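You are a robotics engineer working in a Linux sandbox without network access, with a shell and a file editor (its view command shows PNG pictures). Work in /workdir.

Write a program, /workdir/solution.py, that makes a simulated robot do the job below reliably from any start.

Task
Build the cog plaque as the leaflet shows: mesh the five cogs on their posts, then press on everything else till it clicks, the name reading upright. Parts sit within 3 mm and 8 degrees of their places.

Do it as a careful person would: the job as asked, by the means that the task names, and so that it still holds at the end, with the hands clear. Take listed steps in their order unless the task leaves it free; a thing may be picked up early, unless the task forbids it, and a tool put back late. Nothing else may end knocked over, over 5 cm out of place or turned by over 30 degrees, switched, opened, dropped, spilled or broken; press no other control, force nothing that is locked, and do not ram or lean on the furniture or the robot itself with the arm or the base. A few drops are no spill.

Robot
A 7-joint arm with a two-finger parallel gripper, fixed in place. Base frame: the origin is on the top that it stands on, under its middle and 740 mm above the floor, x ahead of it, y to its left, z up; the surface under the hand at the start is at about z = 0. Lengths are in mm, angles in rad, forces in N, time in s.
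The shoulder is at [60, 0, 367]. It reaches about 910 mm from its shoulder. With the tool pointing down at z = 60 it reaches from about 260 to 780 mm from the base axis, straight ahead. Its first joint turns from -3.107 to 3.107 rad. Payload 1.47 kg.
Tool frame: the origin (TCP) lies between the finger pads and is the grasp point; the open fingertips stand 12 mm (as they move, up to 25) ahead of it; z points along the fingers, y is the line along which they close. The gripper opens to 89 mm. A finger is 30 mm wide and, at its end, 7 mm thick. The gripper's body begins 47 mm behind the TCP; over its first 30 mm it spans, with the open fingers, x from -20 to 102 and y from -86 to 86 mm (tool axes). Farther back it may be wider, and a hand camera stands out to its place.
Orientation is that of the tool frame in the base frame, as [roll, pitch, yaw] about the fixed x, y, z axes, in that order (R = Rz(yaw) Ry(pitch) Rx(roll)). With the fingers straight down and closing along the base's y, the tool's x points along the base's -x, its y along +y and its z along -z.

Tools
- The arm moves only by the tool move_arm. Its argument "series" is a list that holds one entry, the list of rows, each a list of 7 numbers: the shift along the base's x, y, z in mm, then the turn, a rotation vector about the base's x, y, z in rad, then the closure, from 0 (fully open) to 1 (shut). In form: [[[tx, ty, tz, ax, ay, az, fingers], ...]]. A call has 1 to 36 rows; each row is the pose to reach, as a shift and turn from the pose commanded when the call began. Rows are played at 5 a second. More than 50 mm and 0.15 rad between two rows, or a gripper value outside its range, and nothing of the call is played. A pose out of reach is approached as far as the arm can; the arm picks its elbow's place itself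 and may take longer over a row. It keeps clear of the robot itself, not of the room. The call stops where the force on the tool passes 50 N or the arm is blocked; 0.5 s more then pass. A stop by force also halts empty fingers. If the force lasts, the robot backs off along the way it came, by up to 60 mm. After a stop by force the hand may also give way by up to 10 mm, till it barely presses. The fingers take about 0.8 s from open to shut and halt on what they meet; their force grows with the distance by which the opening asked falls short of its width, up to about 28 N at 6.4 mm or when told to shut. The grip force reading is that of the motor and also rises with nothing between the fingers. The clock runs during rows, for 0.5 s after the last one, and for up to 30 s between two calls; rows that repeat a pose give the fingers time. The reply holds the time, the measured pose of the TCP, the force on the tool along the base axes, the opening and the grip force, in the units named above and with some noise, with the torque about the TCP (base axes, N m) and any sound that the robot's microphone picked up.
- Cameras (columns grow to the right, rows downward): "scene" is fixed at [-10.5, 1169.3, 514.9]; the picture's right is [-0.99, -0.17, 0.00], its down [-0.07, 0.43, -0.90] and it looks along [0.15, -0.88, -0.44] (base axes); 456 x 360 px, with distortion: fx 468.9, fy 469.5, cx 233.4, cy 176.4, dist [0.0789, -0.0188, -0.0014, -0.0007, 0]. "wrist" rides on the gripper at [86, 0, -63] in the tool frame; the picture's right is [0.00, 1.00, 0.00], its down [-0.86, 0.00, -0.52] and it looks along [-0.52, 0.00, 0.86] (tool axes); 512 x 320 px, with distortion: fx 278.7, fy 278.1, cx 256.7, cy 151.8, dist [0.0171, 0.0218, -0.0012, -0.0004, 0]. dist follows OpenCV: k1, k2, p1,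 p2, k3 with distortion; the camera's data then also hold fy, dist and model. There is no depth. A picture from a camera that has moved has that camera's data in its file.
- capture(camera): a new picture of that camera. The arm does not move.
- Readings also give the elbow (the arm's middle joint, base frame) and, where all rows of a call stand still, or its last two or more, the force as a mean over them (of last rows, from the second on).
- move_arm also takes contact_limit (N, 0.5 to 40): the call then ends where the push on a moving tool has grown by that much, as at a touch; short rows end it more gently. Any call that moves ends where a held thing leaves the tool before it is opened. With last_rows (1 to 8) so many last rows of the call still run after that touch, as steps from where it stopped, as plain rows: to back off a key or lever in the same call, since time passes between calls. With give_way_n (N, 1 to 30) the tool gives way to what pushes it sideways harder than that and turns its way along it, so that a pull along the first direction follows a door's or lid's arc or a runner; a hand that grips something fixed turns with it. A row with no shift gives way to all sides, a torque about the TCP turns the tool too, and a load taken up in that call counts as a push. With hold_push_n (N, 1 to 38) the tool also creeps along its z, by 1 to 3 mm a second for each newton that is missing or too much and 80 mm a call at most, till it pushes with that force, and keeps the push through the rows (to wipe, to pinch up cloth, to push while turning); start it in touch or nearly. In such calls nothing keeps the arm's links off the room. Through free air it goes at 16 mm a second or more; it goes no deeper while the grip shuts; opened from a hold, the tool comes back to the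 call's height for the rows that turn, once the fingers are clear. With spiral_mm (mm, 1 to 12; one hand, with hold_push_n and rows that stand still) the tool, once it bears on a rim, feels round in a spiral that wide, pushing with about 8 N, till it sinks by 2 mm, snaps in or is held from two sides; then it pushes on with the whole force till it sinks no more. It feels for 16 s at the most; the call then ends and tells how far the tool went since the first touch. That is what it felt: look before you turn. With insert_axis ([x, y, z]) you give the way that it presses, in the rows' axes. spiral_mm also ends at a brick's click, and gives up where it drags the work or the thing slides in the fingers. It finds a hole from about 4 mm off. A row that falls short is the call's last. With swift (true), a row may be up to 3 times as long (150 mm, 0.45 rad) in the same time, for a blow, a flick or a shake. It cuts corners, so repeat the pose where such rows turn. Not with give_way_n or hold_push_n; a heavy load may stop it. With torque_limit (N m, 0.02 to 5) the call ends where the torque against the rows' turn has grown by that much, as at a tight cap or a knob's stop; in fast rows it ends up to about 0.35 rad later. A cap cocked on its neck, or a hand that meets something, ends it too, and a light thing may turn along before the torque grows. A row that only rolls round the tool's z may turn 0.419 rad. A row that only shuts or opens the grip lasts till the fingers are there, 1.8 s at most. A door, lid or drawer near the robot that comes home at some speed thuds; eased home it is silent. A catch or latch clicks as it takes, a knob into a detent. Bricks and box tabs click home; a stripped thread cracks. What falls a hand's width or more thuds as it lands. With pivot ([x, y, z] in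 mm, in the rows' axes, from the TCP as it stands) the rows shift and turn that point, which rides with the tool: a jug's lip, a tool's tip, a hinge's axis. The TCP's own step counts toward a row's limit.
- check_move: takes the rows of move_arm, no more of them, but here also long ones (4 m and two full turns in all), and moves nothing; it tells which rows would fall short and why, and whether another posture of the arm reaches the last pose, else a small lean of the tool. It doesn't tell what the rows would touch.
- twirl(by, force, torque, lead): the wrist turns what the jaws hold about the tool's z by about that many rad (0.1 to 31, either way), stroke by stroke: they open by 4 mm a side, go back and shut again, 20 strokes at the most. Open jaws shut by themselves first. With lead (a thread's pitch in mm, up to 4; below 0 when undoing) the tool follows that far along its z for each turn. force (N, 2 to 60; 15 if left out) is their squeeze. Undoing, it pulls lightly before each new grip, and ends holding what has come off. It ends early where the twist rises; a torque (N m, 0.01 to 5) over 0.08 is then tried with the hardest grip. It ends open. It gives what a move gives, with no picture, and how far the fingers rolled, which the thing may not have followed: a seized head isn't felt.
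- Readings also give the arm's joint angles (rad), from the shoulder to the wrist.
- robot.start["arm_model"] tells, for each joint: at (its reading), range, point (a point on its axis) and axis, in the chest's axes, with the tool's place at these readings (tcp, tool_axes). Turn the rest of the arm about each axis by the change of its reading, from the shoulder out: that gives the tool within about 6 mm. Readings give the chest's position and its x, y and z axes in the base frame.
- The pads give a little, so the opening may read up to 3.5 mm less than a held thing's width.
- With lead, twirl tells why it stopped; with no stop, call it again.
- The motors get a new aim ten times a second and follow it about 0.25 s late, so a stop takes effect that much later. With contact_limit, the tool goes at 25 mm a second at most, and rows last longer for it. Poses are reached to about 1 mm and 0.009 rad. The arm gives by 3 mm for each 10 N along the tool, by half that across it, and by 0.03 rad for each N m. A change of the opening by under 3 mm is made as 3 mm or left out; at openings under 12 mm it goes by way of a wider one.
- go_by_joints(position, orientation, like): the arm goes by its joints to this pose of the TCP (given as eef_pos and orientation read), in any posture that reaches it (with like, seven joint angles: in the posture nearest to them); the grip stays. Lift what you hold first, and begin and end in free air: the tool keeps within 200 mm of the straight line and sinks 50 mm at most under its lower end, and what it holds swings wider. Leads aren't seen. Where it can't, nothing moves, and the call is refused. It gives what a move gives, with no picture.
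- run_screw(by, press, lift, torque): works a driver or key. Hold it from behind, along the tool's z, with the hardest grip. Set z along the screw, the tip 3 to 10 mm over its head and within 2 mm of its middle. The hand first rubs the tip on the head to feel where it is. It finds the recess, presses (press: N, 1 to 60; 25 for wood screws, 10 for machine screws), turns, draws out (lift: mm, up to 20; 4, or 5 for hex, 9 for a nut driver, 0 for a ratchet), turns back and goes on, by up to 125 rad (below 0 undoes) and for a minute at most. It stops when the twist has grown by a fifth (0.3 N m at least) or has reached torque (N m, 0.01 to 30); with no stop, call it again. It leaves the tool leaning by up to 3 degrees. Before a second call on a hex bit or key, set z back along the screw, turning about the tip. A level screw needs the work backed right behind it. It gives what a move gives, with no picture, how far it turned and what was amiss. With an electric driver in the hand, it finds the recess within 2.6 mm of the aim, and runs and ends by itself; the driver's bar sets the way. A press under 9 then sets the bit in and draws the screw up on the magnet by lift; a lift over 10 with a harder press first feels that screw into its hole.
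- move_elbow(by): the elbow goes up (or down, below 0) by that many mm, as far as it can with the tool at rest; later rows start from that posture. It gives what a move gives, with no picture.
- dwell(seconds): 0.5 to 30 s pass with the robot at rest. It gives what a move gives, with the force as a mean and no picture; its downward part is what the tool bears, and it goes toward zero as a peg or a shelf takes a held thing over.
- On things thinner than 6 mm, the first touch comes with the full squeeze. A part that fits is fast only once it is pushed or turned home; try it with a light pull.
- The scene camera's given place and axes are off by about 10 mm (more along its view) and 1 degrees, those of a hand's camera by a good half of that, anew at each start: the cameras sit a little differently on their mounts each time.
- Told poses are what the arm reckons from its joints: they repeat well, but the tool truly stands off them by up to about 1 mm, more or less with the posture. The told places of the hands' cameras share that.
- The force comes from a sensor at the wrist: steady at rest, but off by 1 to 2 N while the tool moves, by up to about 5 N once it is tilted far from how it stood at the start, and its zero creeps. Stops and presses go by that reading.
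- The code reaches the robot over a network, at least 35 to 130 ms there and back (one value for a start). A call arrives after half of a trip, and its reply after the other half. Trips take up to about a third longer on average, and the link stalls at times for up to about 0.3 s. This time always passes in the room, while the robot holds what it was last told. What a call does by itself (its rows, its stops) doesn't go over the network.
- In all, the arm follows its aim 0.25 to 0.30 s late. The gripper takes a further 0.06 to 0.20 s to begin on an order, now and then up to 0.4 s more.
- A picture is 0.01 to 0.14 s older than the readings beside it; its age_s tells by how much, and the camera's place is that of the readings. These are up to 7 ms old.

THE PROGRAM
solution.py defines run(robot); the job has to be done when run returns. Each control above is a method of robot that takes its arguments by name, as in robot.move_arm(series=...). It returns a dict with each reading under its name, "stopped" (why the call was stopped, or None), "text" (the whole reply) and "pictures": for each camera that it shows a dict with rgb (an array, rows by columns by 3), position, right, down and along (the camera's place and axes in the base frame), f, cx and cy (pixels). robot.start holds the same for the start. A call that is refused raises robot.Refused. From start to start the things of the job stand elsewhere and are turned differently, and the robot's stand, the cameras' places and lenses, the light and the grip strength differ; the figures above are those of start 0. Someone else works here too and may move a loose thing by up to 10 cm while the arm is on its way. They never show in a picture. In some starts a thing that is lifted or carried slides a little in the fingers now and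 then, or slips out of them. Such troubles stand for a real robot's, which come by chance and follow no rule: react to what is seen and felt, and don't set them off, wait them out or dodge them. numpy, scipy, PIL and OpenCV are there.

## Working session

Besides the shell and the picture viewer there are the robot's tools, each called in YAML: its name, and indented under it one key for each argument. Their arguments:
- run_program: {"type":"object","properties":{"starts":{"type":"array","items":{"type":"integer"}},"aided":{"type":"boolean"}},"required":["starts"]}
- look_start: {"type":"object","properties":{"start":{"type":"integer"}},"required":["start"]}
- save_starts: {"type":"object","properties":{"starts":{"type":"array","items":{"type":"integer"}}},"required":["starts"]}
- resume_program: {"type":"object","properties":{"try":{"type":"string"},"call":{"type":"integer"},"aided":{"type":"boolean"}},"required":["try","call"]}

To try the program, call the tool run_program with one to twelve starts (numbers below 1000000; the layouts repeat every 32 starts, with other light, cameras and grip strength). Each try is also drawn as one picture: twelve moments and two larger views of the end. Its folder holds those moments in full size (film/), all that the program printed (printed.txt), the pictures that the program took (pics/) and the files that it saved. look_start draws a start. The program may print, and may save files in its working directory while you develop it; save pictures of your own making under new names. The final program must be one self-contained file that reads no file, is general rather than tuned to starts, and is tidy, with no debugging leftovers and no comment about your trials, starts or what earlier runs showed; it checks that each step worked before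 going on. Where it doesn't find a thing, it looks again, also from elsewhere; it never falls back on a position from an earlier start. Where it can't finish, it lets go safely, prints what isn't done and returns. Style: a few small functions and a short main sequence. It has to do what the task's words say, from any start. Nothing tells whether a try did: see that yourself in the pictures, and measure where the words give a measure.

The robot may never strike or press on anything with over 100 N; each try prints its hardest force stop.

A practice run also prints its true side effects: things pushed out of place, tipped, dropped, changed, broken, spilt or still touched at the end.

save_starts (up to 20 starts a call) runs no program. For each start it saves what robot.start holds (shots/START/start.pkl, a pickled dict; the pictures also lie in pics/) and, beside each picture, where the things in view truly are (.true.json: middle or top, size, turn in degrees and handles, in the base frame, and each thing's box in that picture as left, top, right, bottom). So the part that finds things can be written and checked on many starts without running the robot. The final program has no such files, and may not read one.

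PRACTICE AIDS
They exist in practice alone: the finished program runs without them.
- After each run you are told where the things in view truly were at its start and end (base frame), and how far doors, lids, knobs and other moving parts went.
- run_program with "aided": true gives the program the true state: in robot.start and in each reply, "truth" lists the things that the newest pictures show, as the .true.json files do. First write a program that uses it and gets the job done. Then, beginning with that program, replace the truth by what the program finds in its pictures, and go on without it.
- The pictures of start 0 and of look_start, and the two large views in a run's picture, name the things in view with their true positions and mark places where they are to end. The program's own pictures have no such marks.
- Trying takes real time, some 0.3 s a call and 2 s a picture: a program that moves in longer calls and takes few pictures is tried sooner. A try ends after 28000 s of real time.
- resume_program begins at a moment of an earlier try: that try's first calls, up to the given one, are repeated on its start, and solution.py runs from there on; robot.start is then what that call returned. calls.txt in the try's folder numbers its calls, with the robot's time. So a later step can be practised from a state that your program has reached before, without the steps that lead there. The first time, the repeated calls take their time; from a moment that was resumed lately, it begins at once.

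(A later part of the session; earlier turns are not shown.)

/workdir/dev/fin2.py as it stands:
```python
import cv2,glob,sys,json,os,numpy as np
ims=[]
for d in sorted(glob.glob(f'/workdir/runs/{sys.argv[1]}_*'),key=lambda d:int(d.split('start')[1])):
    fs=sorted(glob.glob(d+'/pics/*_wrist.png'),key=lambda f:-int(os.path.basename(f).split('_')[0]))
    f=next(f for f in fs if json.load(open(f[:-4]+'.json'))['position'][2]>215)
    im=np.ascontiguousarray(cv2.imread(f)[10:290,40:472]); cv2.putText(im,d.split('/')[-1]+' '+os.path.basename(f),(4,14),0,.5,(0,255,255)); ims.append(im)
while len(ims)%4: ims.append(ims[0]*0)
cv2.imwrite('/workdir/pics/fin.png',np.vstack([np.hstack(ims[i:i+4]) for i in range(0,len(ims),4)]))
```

run_program:
  starts: [170,171,172,173,174,175,176,177,178,179,180,181]

```text
start 170: the program ran to its end; ended at 1179 s after 776 calls; force stops 0; side effects: none; picture: runs/039_start170/film.png
truly, at the start (base frame, mm): brass cog middle [625.0, -349.0, 15.0], turned -180.0 degrees; steel cog middle [781.0, -280.0, 15.0], turned 120.0 degrees; copper cog middle [800.0, -350.0, 15.0], turned -82.0 degrees; teal cog middle [615.0, -257.0, 15.0], turned -111.0 degrees; iron cog middle [758.0, -189.0, 15.0], turned -100.0 degrees; pink rose cap middle [483.0, -101.0, 9.0], turned -65.0 degrees; pink rose cap middle [339.0, -403.0, 15.0], turned -143.0 degrees; pink rose cap middle [551.0, -39.0, 9.0], turned 113.0 degrees; pink rose cap middle [35.0, -422.0, 9.0], turned 156.0 degrees; pink rose cap middle [695.0, -213.0, 15.0], turned 52.0 degrees; pearl pin middle [192.0, -406.0, 13.0], turned 56.0 degrees; pearl pin middle [107.0, -350.0, 13.0], turned -19.0 degrees; pearl pin middle [196.0, -277.0, 13.0], turned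 -164.0 degrees; crank knob middle [166.0, -335.0, 12.0], turned -99.0 degrees; clock dial middle [258.0, -357.0, 11.0], turned 19.0 degrees; name plate middle [379.0, -145.0, 10.0], turned -41.0 degrees
truly, at the end (base frame, mm): brass cog middle [491.0, -286.0, 33.0], turned -180.0 degrees; steel cog middle [449.0, -311.0, 33.0], turned 11.0 degrees; copper cog middle [418.0, -282.0, 33.0], turned 82.0 degrees; teal cog middle [382.0, -309.0, 33.0], turned -174.0 degrees; iron cog middle [347.0, -287.0, 33.0], turned -31.0 degrees; pink rose cap middle [491.0, -286.0, 51.0], turned -16.0 degrees; pink rose cap middle [449.0, -311.0, 51.0], turned -145.0 degrees; pink rose cap middle [347.0, -287.0, 51.0], turned 107.0 degrees; pink rose cap middle [383.0, -309.0, 51.0], turned -115.0 degrees; pink rose cap middle [418.0, -282.0, 51.0], turned -30.0 degrees; pearl pin middle [541.0, -209.0, 23.0], turned 67.0 degrees; pearl pin middle [540.0, -349.0, 23.0], turned 31.0 degrees; pearl pin middle [309.0, -208.0, 23.0], turned 109.0 degrees; pearl pin middle [308.0, -348.0, 23.0], turned -137.0 degrees; crank knob middle [467.0, -287.0, 48.0], turned 69.0 degrees; clock dial middle [361.0, -226.0, 25.0], turned -179.0 degrees
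All parts are fitted.

start 171: the program ran to its end; ended at 1381 s after 946 calls; force stops 0; side effects: none; picture: runs/039_start171/film.png
truly, at the start (base frame, mm): brass cog middle [349.0, 525.0, 15.0], turned -90.0 degrees; steel cog middle [415.0, 599.0, 13.0], turned 101.0 degrees; copper cog middle [330.0, 712.0, 13.0], turned -149.0 degrees; teal cog middle [257.0, 515.0, 15.0], turned -21.0 degrees; iron cog middle [194.0, 713.0, 13.0], turned -113.0 degrees; pink rose cap middle [101.0, 395.0, 9.0], turned 98.0 degrees; pink rose cap middle [398.0, 239.0, 15.0], turned 137.0 degrees; pink rose cap middle [171.0, 608.0, 15.0], turned 95.0 degrees; pink rose cap middle [285.0, 17.0, 15.0], turned -12.0 degrees; pink rose cap middle [28.0, 436.0, 9.0], turned 54.0 degrees; pearl pin middle [210.0, -44.0, 13.0], turned 152.0 degrees; pearl pin middle [294.0, 62.0, 13.0], turned 178.0 degrees; pearl pin middle [388.0, 28.0, 13.0], turned 41.0 degrees; pearl pin middle [350.0, -53.0, 13.0], turned 31.0 degrees; crank knob middle [431.0, 53.0, 6.0], turned 89.0 degrees; clock dial middle [338.0, 142.0, 11.0], turned -70.0 degrees
truly, at the end (base frame, mm): brass cog middle [287.0, 392.0, 33.0], turned -87.0 degrees; steel cog middle [311.0, 349.0, 33.0], turned 59.0 degrees; copper cog middle [283.0, 318.0, 33.0], turned -32.0 degrees; teal cog middle [309.0, 282.0, 33.0], turned 81.0 degrees; iron cog middle [287.0, 248.0, 33.0], turned 26.0 degrees; pink rose cap middle [286.0, 392.0, 51.0], turned 70.0 degrees; pink rose cap middle [286.0, 248.0, 51.0], turned 81.0 degrees; pink rose cap middle [283.0, 318.0, 51.0], turned 127.0 degrees; pink rose cap middle [308.0, 282.0, 51.0], turned 103.0 degrees; pink rose cap middle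 [311.0, 349.0, 51.0], turned 29.0 degrees; pearl pin middle [349.0, 441.0, 24.0], turned 141.0 degrees; pearl pin middle [209.0, 441.0, 23.0], turned -146.0 degrees; pearl pin middle [348.0, 208.0, 23.0], turned -51.0 degrees; pearl pin middle [208.0, 209.0, 23.0], turned -34.0 degrees; crank knob middle [288.0, 368.0, 48.0], turned 120.0 degrees; clock dial middle [226.0, 261.0, 25.0], turned -90.0 degrees
Trying again: the move was stopped: the held thing left the tool; the commanded pose is now the measured one.
All parts are fitted.

start 172: the program ran to its end; ended at 1357 s after 898 calls; force stops 0; side effects: none; picture: runs/039_start172/film.png
truly, at the start (base frame, mm): brass cog middle [689.0, 195.0, 15.0], turned -135.0 degrees; steel cog middle [723.0, 324.0, 15.0], turned -27.0 degrees; copper cog middle [767.0, 258.0, 15.0], turned -89.0 degrees; teal cog middle [610.0, 235.0, 15.0], turned 159.0 degrees; iron cog middle [683.0, 455.0, 15.0], turned 56.0 degrees; pink rose cap middle [646.0, 310.0, 15.0], turned -103.0 degrees; pink rose cap middle [530.0, -41.0, 15.0], turned 62.0 degrees; pink rose cap middle [446.0, 322.0, 9.0], turned 149.0 degrees; pink rose cap middle [386.0, -211.0, 9.0], turned 168.0 degrees; pink rose cap middle [538.0, 344.0, 9.0], turned 140.0 degrees; pearl pin middle [187.0, -114.0, 13.0], turned -83.0 degrees; pearl pin middle [301.0, -275.0, 7.0], turned -171.0 degrees; pearl pin middle [329.0, -152.0, 13.0], turned 128.0 degrees; pearl pin middle [347.0, -194.0, 13.0], turned -149.0 degrees; crank knob middle [236.0, -181.0, 10.0], turned -89.0 degrees; clock dial middle [361.0, -76.0, 11.0], turned 2.0 degrees
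truly, at the end (base frame, mm): brass cog middle [550.0, 144.0, 33.0], turned -133.0 degrees; steel cog middle [537.0, 97.0, 33.0], turned -95.0 degrees; copper cog middle [496.0, 95.0, 33.0], turned 134.0 degrees; teal cog middle [489.0, 51.0, 33.0], turned -83.0 degrees; iron cog middle [448.0, 42.0, 33.0], turned -159.0 degrees; pink rose cap middle [496.0, 95.0, 51.0], turned -53.0 degrees; pink rose cap middle [489.0, 51.0, 51.0], turned -172.0 degrees; pink rose cap middle [448.0, 42.0, 51.0], turned 155.0 degrees; pink rose cap middle [550.0, 144.0, 51.0], turned -88.0 degrees; pink rose cap middle [537.0, 97.0, 51.0], turned 90.0 degrees; pearl pin middle [465.0, -29.0, 24.0], turned -94.0 degrees; pearl pin middle [530.0, 234.0, 24.0], turned 8.0 degrees; pearl pin middle [629.0, 135.0, 23.0], turned 77.0 degrees; pearl pin middle [365.0, 70.0, 23.0], turned 61.0 degrees; crank knob middle [534.0, 127.0, 48.0], turned 11.0 degrees; clock dial middle [415.0, 94.0, 25.0], turned -136.0 degrees
All parts are fitted.

start 173: the program ran to its end; ended at 1321 s after 797 calls; force stops 0; side effects: none; picture: runs/039_start173/film.png
truly, at the start (base frame, mm): brass cog middle [689.0, 195.0, 15.0], turned -135.0 degrees; steel cog middle [752.0, 369.0, 15.0], turned -135.0 degrees; copper cog middle [851.0, 263.0, 13.0], turned -35.0 degrees; teal cog middle [617.0, 253.0, 15.0], turned -66.0 degrees; iron cog middle [688.0, 304.0, 15.0], turned -44.0 degrees; pink rose cap middle [474.0, 334.0, 9.0], turned -47.0 degrees; pink rose cap middle [483.0, -86.0, 15.0], turned -151.0 degrees; pink rose cap middle [407.0, 262.0, 9.0], turned 21.0 degrees; pink rose cap middle [358.0, -235.0, 12.0], turned 77.0 degrees; pink rose cap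 middle [481.0, 261.0, 15.0], turned 72.0 degrees; pearl pin middle [300.0, -139.0, 13.0], turned 23.0 degrees; pearl pin middle [438.0, -184.0, 9.0], turned 41.0 degrees; pearl pin middle [391.0, -129.0, 13.0], turned 66.0 degrees; pearl pin middle [341.0, -120.0, 13.0], turned 27.0 degrees; crank knob middle [264.0, -110.0, 12.0], turned -134.0 degrees; clock dial middle [411.0, -50.0, 11.0], turned 112.0 degrees
truly, at the end (base frame, mm): brass cog middle [551.0, 144.0, 33.0], turned -134.0 degrees; steel cog middle [538.0, 97.0, 33.0], turned 83.0 degrees; copper cog middle [497.0, 95.0, 33.0], turned 9.0 degrees; teal cog middle [490.0, 51.0, 33.0], turned -122.0 degrees; iron cog middle [450.0, 42.0, 33.0], turned -8.0 degrees; pink rose cap middle [490.0, 52.0, 51.0], turned -36.0 degrees; pink rose cap middle [552.0, 144.0, 51.0], turned -137.0 degrees; pink rose cap middle [538.0, 97.0, 51.0], turned 56.0 degrees; pink rose cap middle [449.0, 42.0, 51.0], turned 131.0 degrees; pink rose cap middle [497.0, 95.0, 51.0], turned 4.0 degrees; pearl pin middle [367.0, 71.0, 23.0], turned 167.0 degrees; pearl pin middle [630.0, 135.0, 23.0], turned 123.0 degrees; pearl pin middle [531.0, 234.0, 23.0], turned 158.0 degrees; crank knob middle [535.0, 127.0, 48.0], turned 107.0 degrees; clock dial middle [416.0, 95.0, 25.0], turned -135.0 degrees; name plate middle [469.0, 152.0, 25.0], turned -135.0 degrees
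All parts are fitted.

start 174: the program ran to its end; ended at 1319 s after 850 calls; force stops 0; side effects: none; picture: runs/039_start174/film.png
truly, at the start (base frame, mm): brass cog middle [349.0, 525.0, 15.0], turned -90.0 degrees; steel cog middle [285.0, 708.0, 14.0], turned -12.0 degrees; copper cog middle [369.0, 699.0, 15.0], turned 85.0 degrees; teal cog middle [264.0, 528.0, 15.0], turned -43.0 degrees; iron cog middle [174.0, 713.0, 13.0], turned -22.0 degrees; pink rose cap middle [118.0, 303.0, 9.0], turned 42.0 degrees; pink rose cap middle [395.0, 173.0, 15.0], turned 139.0 degrees; pink rose cap middle [136.0, 543.0, 9.0], turned -4.0 degrees; pink rose cap middle [418.0, -51.0, 13.0], turned 85.0 degrees; pink rose cap middle [41.0, 432.0, 9.0], turned 160.0 degrees; pearl pin middle [267.0, 40.0, 13.0], turned 90.0 degrees; pearl pin middle [327.0, -53.0, 13.0], turned -171.0 degrees; pearl pin middle [347.0, 43.0, 13.0], turned -69.0 degrees; pearl pin middle [278.0, -111.0, 8.0], turned -96.0 degrees; crank knob middle [430.0, 26.0, 6.0], turned -6.0 degrees; clock dial middle [277.0, 143.0, 11.0], turned 80.0 degrees
truly, at the end (base frame, mm): brass cog middle [287.0, 392.0, 33.0], turned -91.0 degrees; steel cog middle [311.0, 349.0, 33.0], turned 18.0 degrees; copper cog middle [283.0, 318.0, 33.0], turned -135.0 degrees; teal cog middle [309.0, 283.0, 33.0], turned -13.0 degrees; iron cog middle [287.0, 248.0, 33.0], turned 101.0 degrees; pink rose cap middle [311.0, 350.0, 51.0], turned 6.0 degrees; pink rose cap middle [283.0, 318.0, 51.0], turned 128.0 degrees; pink rose cap middle [286.0, 392.0, 51.0], turned 47.0 degrees; pink rose cap middle [287.0, 247.0, 51.0], turned 135.0 degrees; pink rose cap middle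 [309.0, 283.0, 51.0], turned 55.0 degrees; pearl pin middle [209.0, 441.0, 23.0], turned 173.0 degrees; pearl pin middle [208.0, 209.0, 23.0], turned -48.0 degrees; pearl pin middle [349.0, 441.0, 24.0], turned -180.0 degrees; pearl pin middle [349.0, 209.0, 24.0], turned -134.0 degrees; crank knob middle [287.0, 368.0, 48.0], turned 6.0 degrees; clock dial middle [226.0, 261.0, 25.0], turned -89.0 degrees
All parts are fitted.

start 175: the program ran to its end; ended at 1298 s after 848 calls; force stops 0; side effects: none; picture: runs/039_start175/film.png
truly, at the start (base frame, mm): brass cog middle [349.0, 525.0, 15.0], turned -90.0 degrees; steel cog middle [402.0, 628.0, 15.0], turned 78.0 degrees; copper cog middle [332.0, 683.0, 15.0], turned 12.0 degrees; teal cog middle [257.0, 515.0, 15.0], turned -21.0 degrees; iron cog middle [145.0, 667.0, 14.0], turned -16.0 degrees; pink rose cap middle [107.0, 288.0, 9.0], turned 129.0 degrees; pink rose cap middle [405.0, 321.0, 15.0], turned -106.0 degrees; pink rose cap middle [233.0, 602.0, 15.0], turned -72.0 degrees; pink rose cap middle [380.0, 95.0, 15.0], turned -90.0 degrees; pink rose cap middle [108.0, 391.0, 9.0], turned -138.0 degrees; pearl pin middle [297.0, 27.0, 13.0], turned 60.0 degrees; pearl pin middle [254.0, 15.0, 13.0], turned 14.0 degrees; pearl pin middle [435.0, 91.0, 7.0], turned 110.0 degrees; pearl pin middle [260.0, 47.0, 13.0], turned -21.0 degrees; crank knob middle [330.0, -81.0, 6.0], turned -19.0 degrees; clock dial middle [290.0, 113.0, 11.0], turned 47.0 degrees
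truly, at the end (base frame, mm): brass cog middle [287.0, 391.0, 33.0], turned -91.0 degrees; steel cog middle [311.0, 349.0, 33.0], turned 132.0 degrees; copper cog middle [284.0, 319.0, 33.0], turned 32.0 degrees; teal cog middle [310.0, 283.0, 33.0], turned 51.0 degrees; iron cog middle [288.0, 248.0, 33.0], turned 27.0 degrees; pink rose cap middle [283.0, 319.0, 51.0], turned 70.0 degrees; pink rose cap middle [310.0, 283.0, 51.0], turned 0.0 degrees; pink rose cap middle [312.0, 349.0, 51.0], turned -102.0 degrees; pink rose cap middle [288.0, 248.0, 51.0], turned -25.0 degrees; pink rose cap middle [287.0, 391.0, 51.0], turned -107.0 degrees; pearl pin middle [349.0, 209.0, 23.0], turned -129.0 degrees; pearl pin middle [349.0, 441.0, 23.0], turned -158.0 degrees; pearl pin middle [209.0, 441.0, 23.0], turned -23.0 degrees; pearl pin middle [209.0, 209.0, 23.0], turned -49.0 degrees; crank knob middle [286.0, 368.0, 48.0], turned -164.0 degrees; clock dial middle [227.0, 261.0, 25.0], turned -88.0 degrees
Trying again: the teal cog is no longer where it was seen.
All parts are fitted.

start 176: the program ran to its end; ended at 1275 s after 844 calls; force stops 0; side effects: none; picture: runs/039_start176/film.png
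truly, at the start (base frame, mm): brass cog middle [349.0, 575.0, 15.0], turned -90.0 degrees; steel cog middle [249.0, 638.0, 15.0], turned 15.0 degrees; copper cog middle [404.0, 704.0, 15.0], turned 169.0 degrees; teal cog middle [257.0, 565.0, 15.0], turned -21.0 degrees; iron cog middle [214.0, 758.0, 14.0], turned 116.0 degrees; pink rose cap middle [107.0, 407.0, 9.0], turned -125.0 degrees; pink rose cap middle [347.0, 210.0, 15.0], turned -178.0 degrees; pink rose cap middle [115.0, 512.0, 9.0], turned 38.0 degrees; pink rose cap middle [398.0, 124.0, 15.0], turned -91.0 degrees; pink rose cap middle [151.0, 685.0, 15.0], turned -166.0 degrees; pearl pin middle [325.0, 138.0, 14.0], turned -96.0 degrees; pearl pin middle [298.0, 90.0, 13.0], turned 162.0 degrees; pearl pin middle [379.0, 62.0, 14.0], turned -68.0 degrees; crank knob middle [270.0, -33.0, 6.0], turned 47.0 degrees; clock dial middle [399.0, 301.0, 11.0], turned -3.0 degrees; name plate middle [224.0, 125.0, 11.0], turned 112.0 degrees
truly, at the end (base frame, mm): brass cog middle [287.0, 442.0, 33.0], turned -89.0 degrees; steel cog middle [311.0, 399.0, 33.0], turned 61.0 degrees; copper cog middle [284.0, 368.0, 33.0], turned -77.0 degrees; teal cog middle [310.0, 333.0, 33.0], turned 25.0 degrees; iron cog middle [288.0, 297.0, 33.0], turned -97.0 degrees; pink rose cap middle [312.0, 399.0, 51.0], turned -87.0 degrees; pink rose cap middle [310.0, 333.0, 51.0], turned -92.0 degrees; pink rose cap middle [283.0, 369.0, 51.0], turned 50.0 degrees; pink rose cap middle [288.0, 298.0, 51.0], turned -18.0 degrees; pink rose cap middle [287.0, 441.0, 51.0], turned 132.0 degrees; pearl pin middle [209.0, 491.0, 23.0], turned -157.0 degrees; pearl pin middle [209.0, 259.0, 24.0], turned 144.0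 degrees; pearl pin middle [349.0, 259.0, 23.0], turned -115.0 degrees; pearl pin middle [349.0, 491.0, 23.0], turned 128.0 degrees; crank knob middle [288.0, 418.0, 48.0], turned 131.0 degrees; clock dial middle [227.0, 311.0, 25.0], turned -91.0 degrees
All parts are fitted.

start 177: the program ran to its end; ended at 1405 s after 904 calls; force stops 0; side effects: none; picture: runs/039_start177/film.png
truly, at the start (base frame, mm): brass cog middle [689.0, 195.0, 15.0], turned -135.0 degrees; steel cog middle [766.0, 394.0, 12.0], turned 52.0 degrees; copper cog middle [841.0, 266.0, 15.0], turned -166.0 degrees; teal cog middle [617.0, 253.0, 15.0], turned -66.0 degrees; iron cog middle [696.0, 433.0, 15.0], turned 61.0 degrees; pink rose cap middle [366.0, 215.0, 9.0], turned 75.0 degrees; pink rose cap middle [577.0, 10.0, 15.0], turned -137.0 degrees; pink rose cap middle [633.0, 370.0, 15.0], turned -107.0 degrees; pink rose cap middle [213.0, -162.0, 13.0], turned 17.0 degrees; pink rose cap middle [407.0, 236.0, 9.0], turned -131.0 degrees; pearl pin middle [336.0, -188.0, 13.0], turned -170.0 degrees; pearl pin middle [330.0, -128.0, 13.0], turned 178.0 degrees; pearl pin middle [338.0, -236.0, 13.0], turned 125.0 degrees; pearl pin middle [231.0, -84.0, 13.0], turned 55.0 degrees; crank knob middle [287.0, -92.0, 12.0], turned -163.0 degrees; clock dial middle [348.0, -33.0, 11.0], turned -45.0 degrees
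truly, at the end (base frame, mm): brass cog middle [550.0, 145.0, 33.0], turned -135.0 degrees; steel cog middle [538.0, 98.0, 33.0], turned 91.0 degrees; copper cog middle [496.0, 95.0, 33.0], turned -168.0 degrees; teal cog middle [490.0, 51.0, 33.0], turned -43.0 degrees; iron cog middle [450.0, 42.0, 33.0], turned -121.0 degrees; pink rose cap middle [550.0, 145.0, 51.0], turned 111.0 degrees; pink rose cap middle [450.0, 43.0, 51.0], turned 2.0 degrees; pink rose cap middle [497.0, 96.0, 51.0], turned -60.0 degrees; pink rose cap middle [537.0, 97.0, 51.0], turned 137.0 degrees; pink rose cap middle [490.0, 51.0, 51.0], turned -103.0 degrees; pearl pin middle [629.0, 136.0, 23.0], turned 123.0 degrees; pearl pin middle [529.0, 235.0, 23.0], turned 131.0 degrees; pearl pin middle [466.0, -29.0, 23.0], turned -131.0 degrees; pearl pin middle [366.0, 70.0, 23.0], turned -137.0 degrees; crank knob middle [534.0, 128.0, 48.0], turned 148.0 degrees; clock dial middle [416.0, 94.0, 25.0], turned -136.0 degrees
Trying again: the brass cog is no longer where it was seen.
Trying again: the move was stopped: the held thing left the tool; the commanded pose is now the measured one.
All parts are fitted.

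start 178: the program ran to its end; ended at 1350 s after 934 calls; force stops 0; side effects: none; picture: runs/039_start178/film.png
truly, at the start (base frame, mm): brass cog middle [349.0, 475.0, 15.0], turned -90.0 degrees; steel cog middle [256.0, 639.0, 15.0], turned -68.0 degrees; copper cog middle [361.0, 635.0, 15.0], turned 161.0 degrees; teal cog middle [269.0, 454.0, 15.0], turned 105.0 degrees; iron cog middle [134.0, 597.0, 12.0], turned 127.0 degrees; pink rose cap middle [204.0, 535.0, 15.0], turned -58.0 degrees; pink rose cap middle [362.0, 88.0, 15.0], turned -144.0 degrees; pink rose cap middle [136.0, 364.0, 9.0], turned 63.0 degrees; pink rose cap middle [315.0, 19.0, 15.0], turned -89.0 degrees; pink rose cap middle [37.0, 461.0, 9.0], turned -132.0 degrees; pearl pin middle [271.0, 29.0, 13.0], turned 41.0 degrees; pearl pin middle [292.0, -39.0, 13.0], turned 163.0 degrees; crank knob middle [422.0, -54.0, 9.0], turned -86.0 degrees; clock dial middle [304.0, 90.0, 11.0], turned -90.0 degrees; name plate middle [219.0, 75.0, 11.0], turned -90.0 degrees; slate plaque middle [279.0, 275.0, 27.0], turned -90.0 degrees
truly, at the end (base frame, mm): brass cog middle [287.0, 342.0, 33.0], turned -91.0 degrees; steel cog middle [312.0, 299.0, 33.0], turned -53.0 degrees; copper cog middle [284.0, 269.0, 33.0], turned -154.0 degrees; teal cog middle [310.0, 233.0, 33.0], turned 134.0 degrees; iron cog middle [288.0, 198.0, 33.0], turned 176.0 degrees; pink rose cap middle [310.0, 233.0, 51.0], turned -25.0 degrees; pink rose cap middle [287.0, 342.0, 51.0], turned -32.0 degrees; pink rose cap middle [311.0, 300.0, 51.0], turned 52.0 degrees; pink rose cap middle [284.0, 269.0, 51.0], turned 2.0 degrees; pink rose cap middle [288.0, 197.0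, 51.0], turned -153.0 degrees; pearl pin middle [209.0, 159.0, 23.0], turned -95.0 degrees; pearl pin middle [349.0, 159.0, 23.0], turned 23.0 degrees; pearl pin middle [349.0, 391.0, 23.0], turned -171.0 degrees; pearl pin middle [209.0, 391.0, 23.0], turned 165.0 degrees; crank knob middle [287.0, 318.0, 48.0], turned 118.0 degrees; clock dial middle [227.0, 211.0, 25.0], turned -91.0 degrees
Trying again: the move was stopped: the held thing left the tool; the commanded pose is now the measured one.
Trying again: the move was stopped: the held thing left the tool; the commanded pose is now the measured one.
All parts are fitted.

start 179: the program ran to its end; ended at 1285 s after 838 calls; force stops 0; side effects: none; picture: runs/039_start179/film.png
truly, at the start (base frame, mm): brass cog middle [349.0, 525.0, 15.0], turned -90.0 degrees; steel cog middle [181.0, 688.0, 15.0], turned -89.0 degrees; copper cog middle [413.0, 657.0, 14.0], turned 126.0 degrees; teal cog middle [257.0, 515.0, 15.0], turned -21.0 degrees; iron cog middle [273.0, 718.0, 12.0], turned -21.0 degrees; pink rose cap middle [201.0, 557.0, 15.0], turned -90.0 degrees; pink rose cap middle [302.0, 114.0, 15.0], turned 155.0 degrees; pink rose cap middle [131.0, 545.0, 10.0], turned -73.0 degrees; pink rose cap middle [381.0, 63.0, 15.0], turned -7.0 degrees; pink rose cap middle [111.0, 486.0, 9.0], turned 162.0 degrees; pearl pin middle [227.0, 9.0, 13.0], turned 4.0 degrees; pearl pin middle [268.0, 39.0, 13.0], turned 164.0 degrees; pearl pin middle [342.0, 80.0, 14.0], turned -33.0 degrees; crank knob middle [236.0, -52.0, 12.0], turned -95.0 degrees; clock dial middle [284.0, 164.0, 11.0], turned 89.0 degrees; name plate middle [147.0, 375.0, 11.0], turned 81.0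 degrees
truly, at the end (base frame, mm): brass cog middle [287.0, 392.0, 33.0], turned -94.0 degrees; steel cog middle [311.0, 349.0, 33.0], turned -117.0 degrees; copper cog middle [283.0, 318.0, 33.0], turned 179.0 degrees; teal cog middle [309.0, 282.0, 33.0], turned -39.0 degrees; iron cog middle [287.0, 248.0, 33.0], turned 146.0 degrees; pink rose cap middle [310.0, 283.0, 51.0], turned -77.0 degrees; pink rose cap middle [311.0, 348.0, 51.0], turned -177.0 degrees; pink rose cap middle [286.0, 391.0, 51.0], turned 98.0 degrees; pink rose cap middle [283.0, 318.0, 51.0], turned 91.0 degrees; pink rose cap middle [287.0, 248.0, 51.0], turned 80.0 degrees; pearl pin middle [349.0, 440.0, 23.0], turned 139.0 degrees; pearl pin middle [208.0, 209.0, 23.0], turned -95.0 degrees; pearl pin middle [209.0, 441.0, 23.0], turned -175.0 degrees; pearl pin middle [348.0, 208.0, 23.0], turned -134.0 degrees; crank knob middle [285.0, 368.0, 48.0], turned 178.0 degrees; clock dial middle [226.0, 261.0, 25.0], turned -89.0 degrees
All parts are fitted.

start 180: the program ran to its end; ended at 1329 s after 901 calls; force stops 0; side effects: none; picture: runs/039_start180/film.png
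truly, at the start (base frame, mm): brass cog middle [349.0, 475.0, 15.0], turned -90.0 degrees; steel cog middle [413.0, 585.0, 13.0], turned 114.0 degrees; copper cog middle [283.0, 652.0, 15.0], turned 128.0 degrees; teal cog middle [275.0, 446.0, 15.0], turned -18.0 degrees; iron cog middle [189.0, 661.0, 13.0], turned -87.0 degrees; pink rose cap middle [203.0, 556.0, 15.0], turned -61.0 degrees; pink rose cap middle [403.0, 158.0, 15.0], turned 114.0 degrees; pink rose cap middle [134.0, 412.0, 9.0], turned -87.0 degrees; pink rose cap middle [380.0, 45.0, 15.0], turned -90.0 degrees; pink rose cap middle [158.0, 584.0, 15.0], turned 147.0 degrees; pearl pin middle [298.0, -32.0, 13.0], turned 156.0 degrees; pearl pin middle [318.0, 33.0, 13.0], turned -160.0 degrees; pearl pin middle [290.0, -101.0, 13.0], turned -148.0 degrees; pearl pin middle [408.0, -70.0, 13.0], turned -115.0 degrees; crank knob middle [431.0, 9.0, 6.0], turned 59.0 degrees; clock dial middle [373.0, 92.0, 11.0], turned -46.0 degrees
truly, at the end (base frame, mm): brass cog middle [287.0, 342.0, 33.0], turned -90.0 degrees; steel cog middle [312.0, 299.0, 33.0], turned 54.0 degrees; copper cog middle [283.0, 269.0, 33.0], turned -160.0 degrees; teal cog middle [309.0, 233.0, 33.0], turned 84.0 degrees; iron cog middle [287.0, 198.0, 33.0], turned -167.0 degrees; pink rose cap middle [312.0, 300.0, 51.0], turned -86.0 degrees; pink rose cap middle [284.0, 269.0, 51.0], turned -4.0 degrees; pink rose cap middle [288.0, 198.0, 51.0], turned -83.0 degrees; pink rose cap middle [309.0, 234.0, 51.0], turned 7.0 degrees; pink rose cap middle [287.0, 341.0, 51.0], turned -131.0 degrees; pearl pin middle [349.0, 159.0, 23.0], turned -82.0 degrees; pearl pin middle [209.0, 392.0, 24.0], turned -153.0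 degrees; pearl pin middle [209.0, 159.0, 23.0], turned -27.0 degrees; pearl pin middle [349.0, 391.0, 23.0], turned -147.0 degrees; crank knob middle [287.0, 318.0, 48.0], turned -149.0 degrees; clock dial middle [227.0, 211.0, 25.0], turned -91.0 degrees
All parts are fitted.

start 181: the program ran to its end; ended at 1156 s after 781 calls; force stops 0; side effects: none; picture: runs/039_start181/film.png
truly, at the start (base frame, mm): brass cog middle [689.0, 195.0, 15.0], turned -135.0 degrees; steel cog middle [744.0, 353.0, 15.0], turned -85.0 degrees; copper cog middle [675.0, 306.0, 15.0], turned 39.0 degrees; teal cog middle [617.0, 253.0, 15.0], turned -66.0 degrees; iron cog middle [678.0, 453.0, 15.0], turned -105.0 degrees; pink rose cap middle [610.0, 323.0, 15.0], turned 126.0 degrees; pink rose cap middle [634.0, 76.0, 15.0], turned 156.0 degrees; pink rose cap middle [486.0, 355.0, 9.0], turned 156.0 degrees; pink rose cap middle [319.0, -60.0, 15.0], turned 34.0 degrees; pink rose cap middle [572.0, 391.0, 10.0], turned -134.0 degrees; pearl pin middle [267.0, -115.0, 13.0], turned 111.0 degrees; pearl pin middle [355.0, -219.0, 13.0], turned -148.0 degrees; pearl pin middle [195.0, -157.0, 7.0], turned -153.0 degrees; pearl pin middle [288.0, -139.0, 13.0], turned 177.0 degrees; crank knob middle [354.0, -139.0, 12.0], turned -151.0 degrees; clock dial middle [385.0, -45.0, 11.0], turned -135.0 degrees
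truly, at the end (base frame, mm): brass cog middle [550.0, 145.0, 33.0], turned -137.0 degrees; steel cog middle [538.0, 97.0, 33.0], turned -10.0 degrees; copper cog middle [496.0, 96.0, 33.0], turned 81.0 degrees; teal cog middle [489.0, 52.0, 33.0], turned -125.0 degrees; iron cog middle [449.0, 43.0, 33.0], turned 62.0 degrees; pink rose cap middle [489.0, 51.0, 51.0], turned 165.0 degrees; pink rose cap middle [496.0, 95.0, 51.0], turned 126.0 degrees; pink rose cap middle [449.0, 42.0, 51.0], turned -142.0 degrees; pink rose cap middle [550.0, 144.0, 51.0], turned 133.0 degrees; pink rose cap middle [537.0, 98.0, 51.0], turned 84.0 degrees; pearl pin middle [465.0, -28.0, 23.0], turned -149.0 degrees; pearl pin middle [366.0, 71.0, 23.0], turned -109.0 degrees; pearl pin middle [530.0, 235.0, 24.0], turned -154.0 degrees; pearl pin middle [629.0, 136.0, 23.0], turned 112.0 degrees; crank knob middle [533.0, 129.0, 48.0], turned 130.0 degrees; clock dial middle [415.0, 95.0, 25.0], turned -137.0 degrees
All parts are fitted.
```

```bash
cd /workdir && ls && cmp solution.py dev/final_038.py && echo same && python3 dev/fin2.py 039 && wc -l solution.py
```

```text
__pycache__
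dev
pics
runs
shots
solution.py
src
start0
t1.py
t2.py
t3.py
same
1844 solution.py
```

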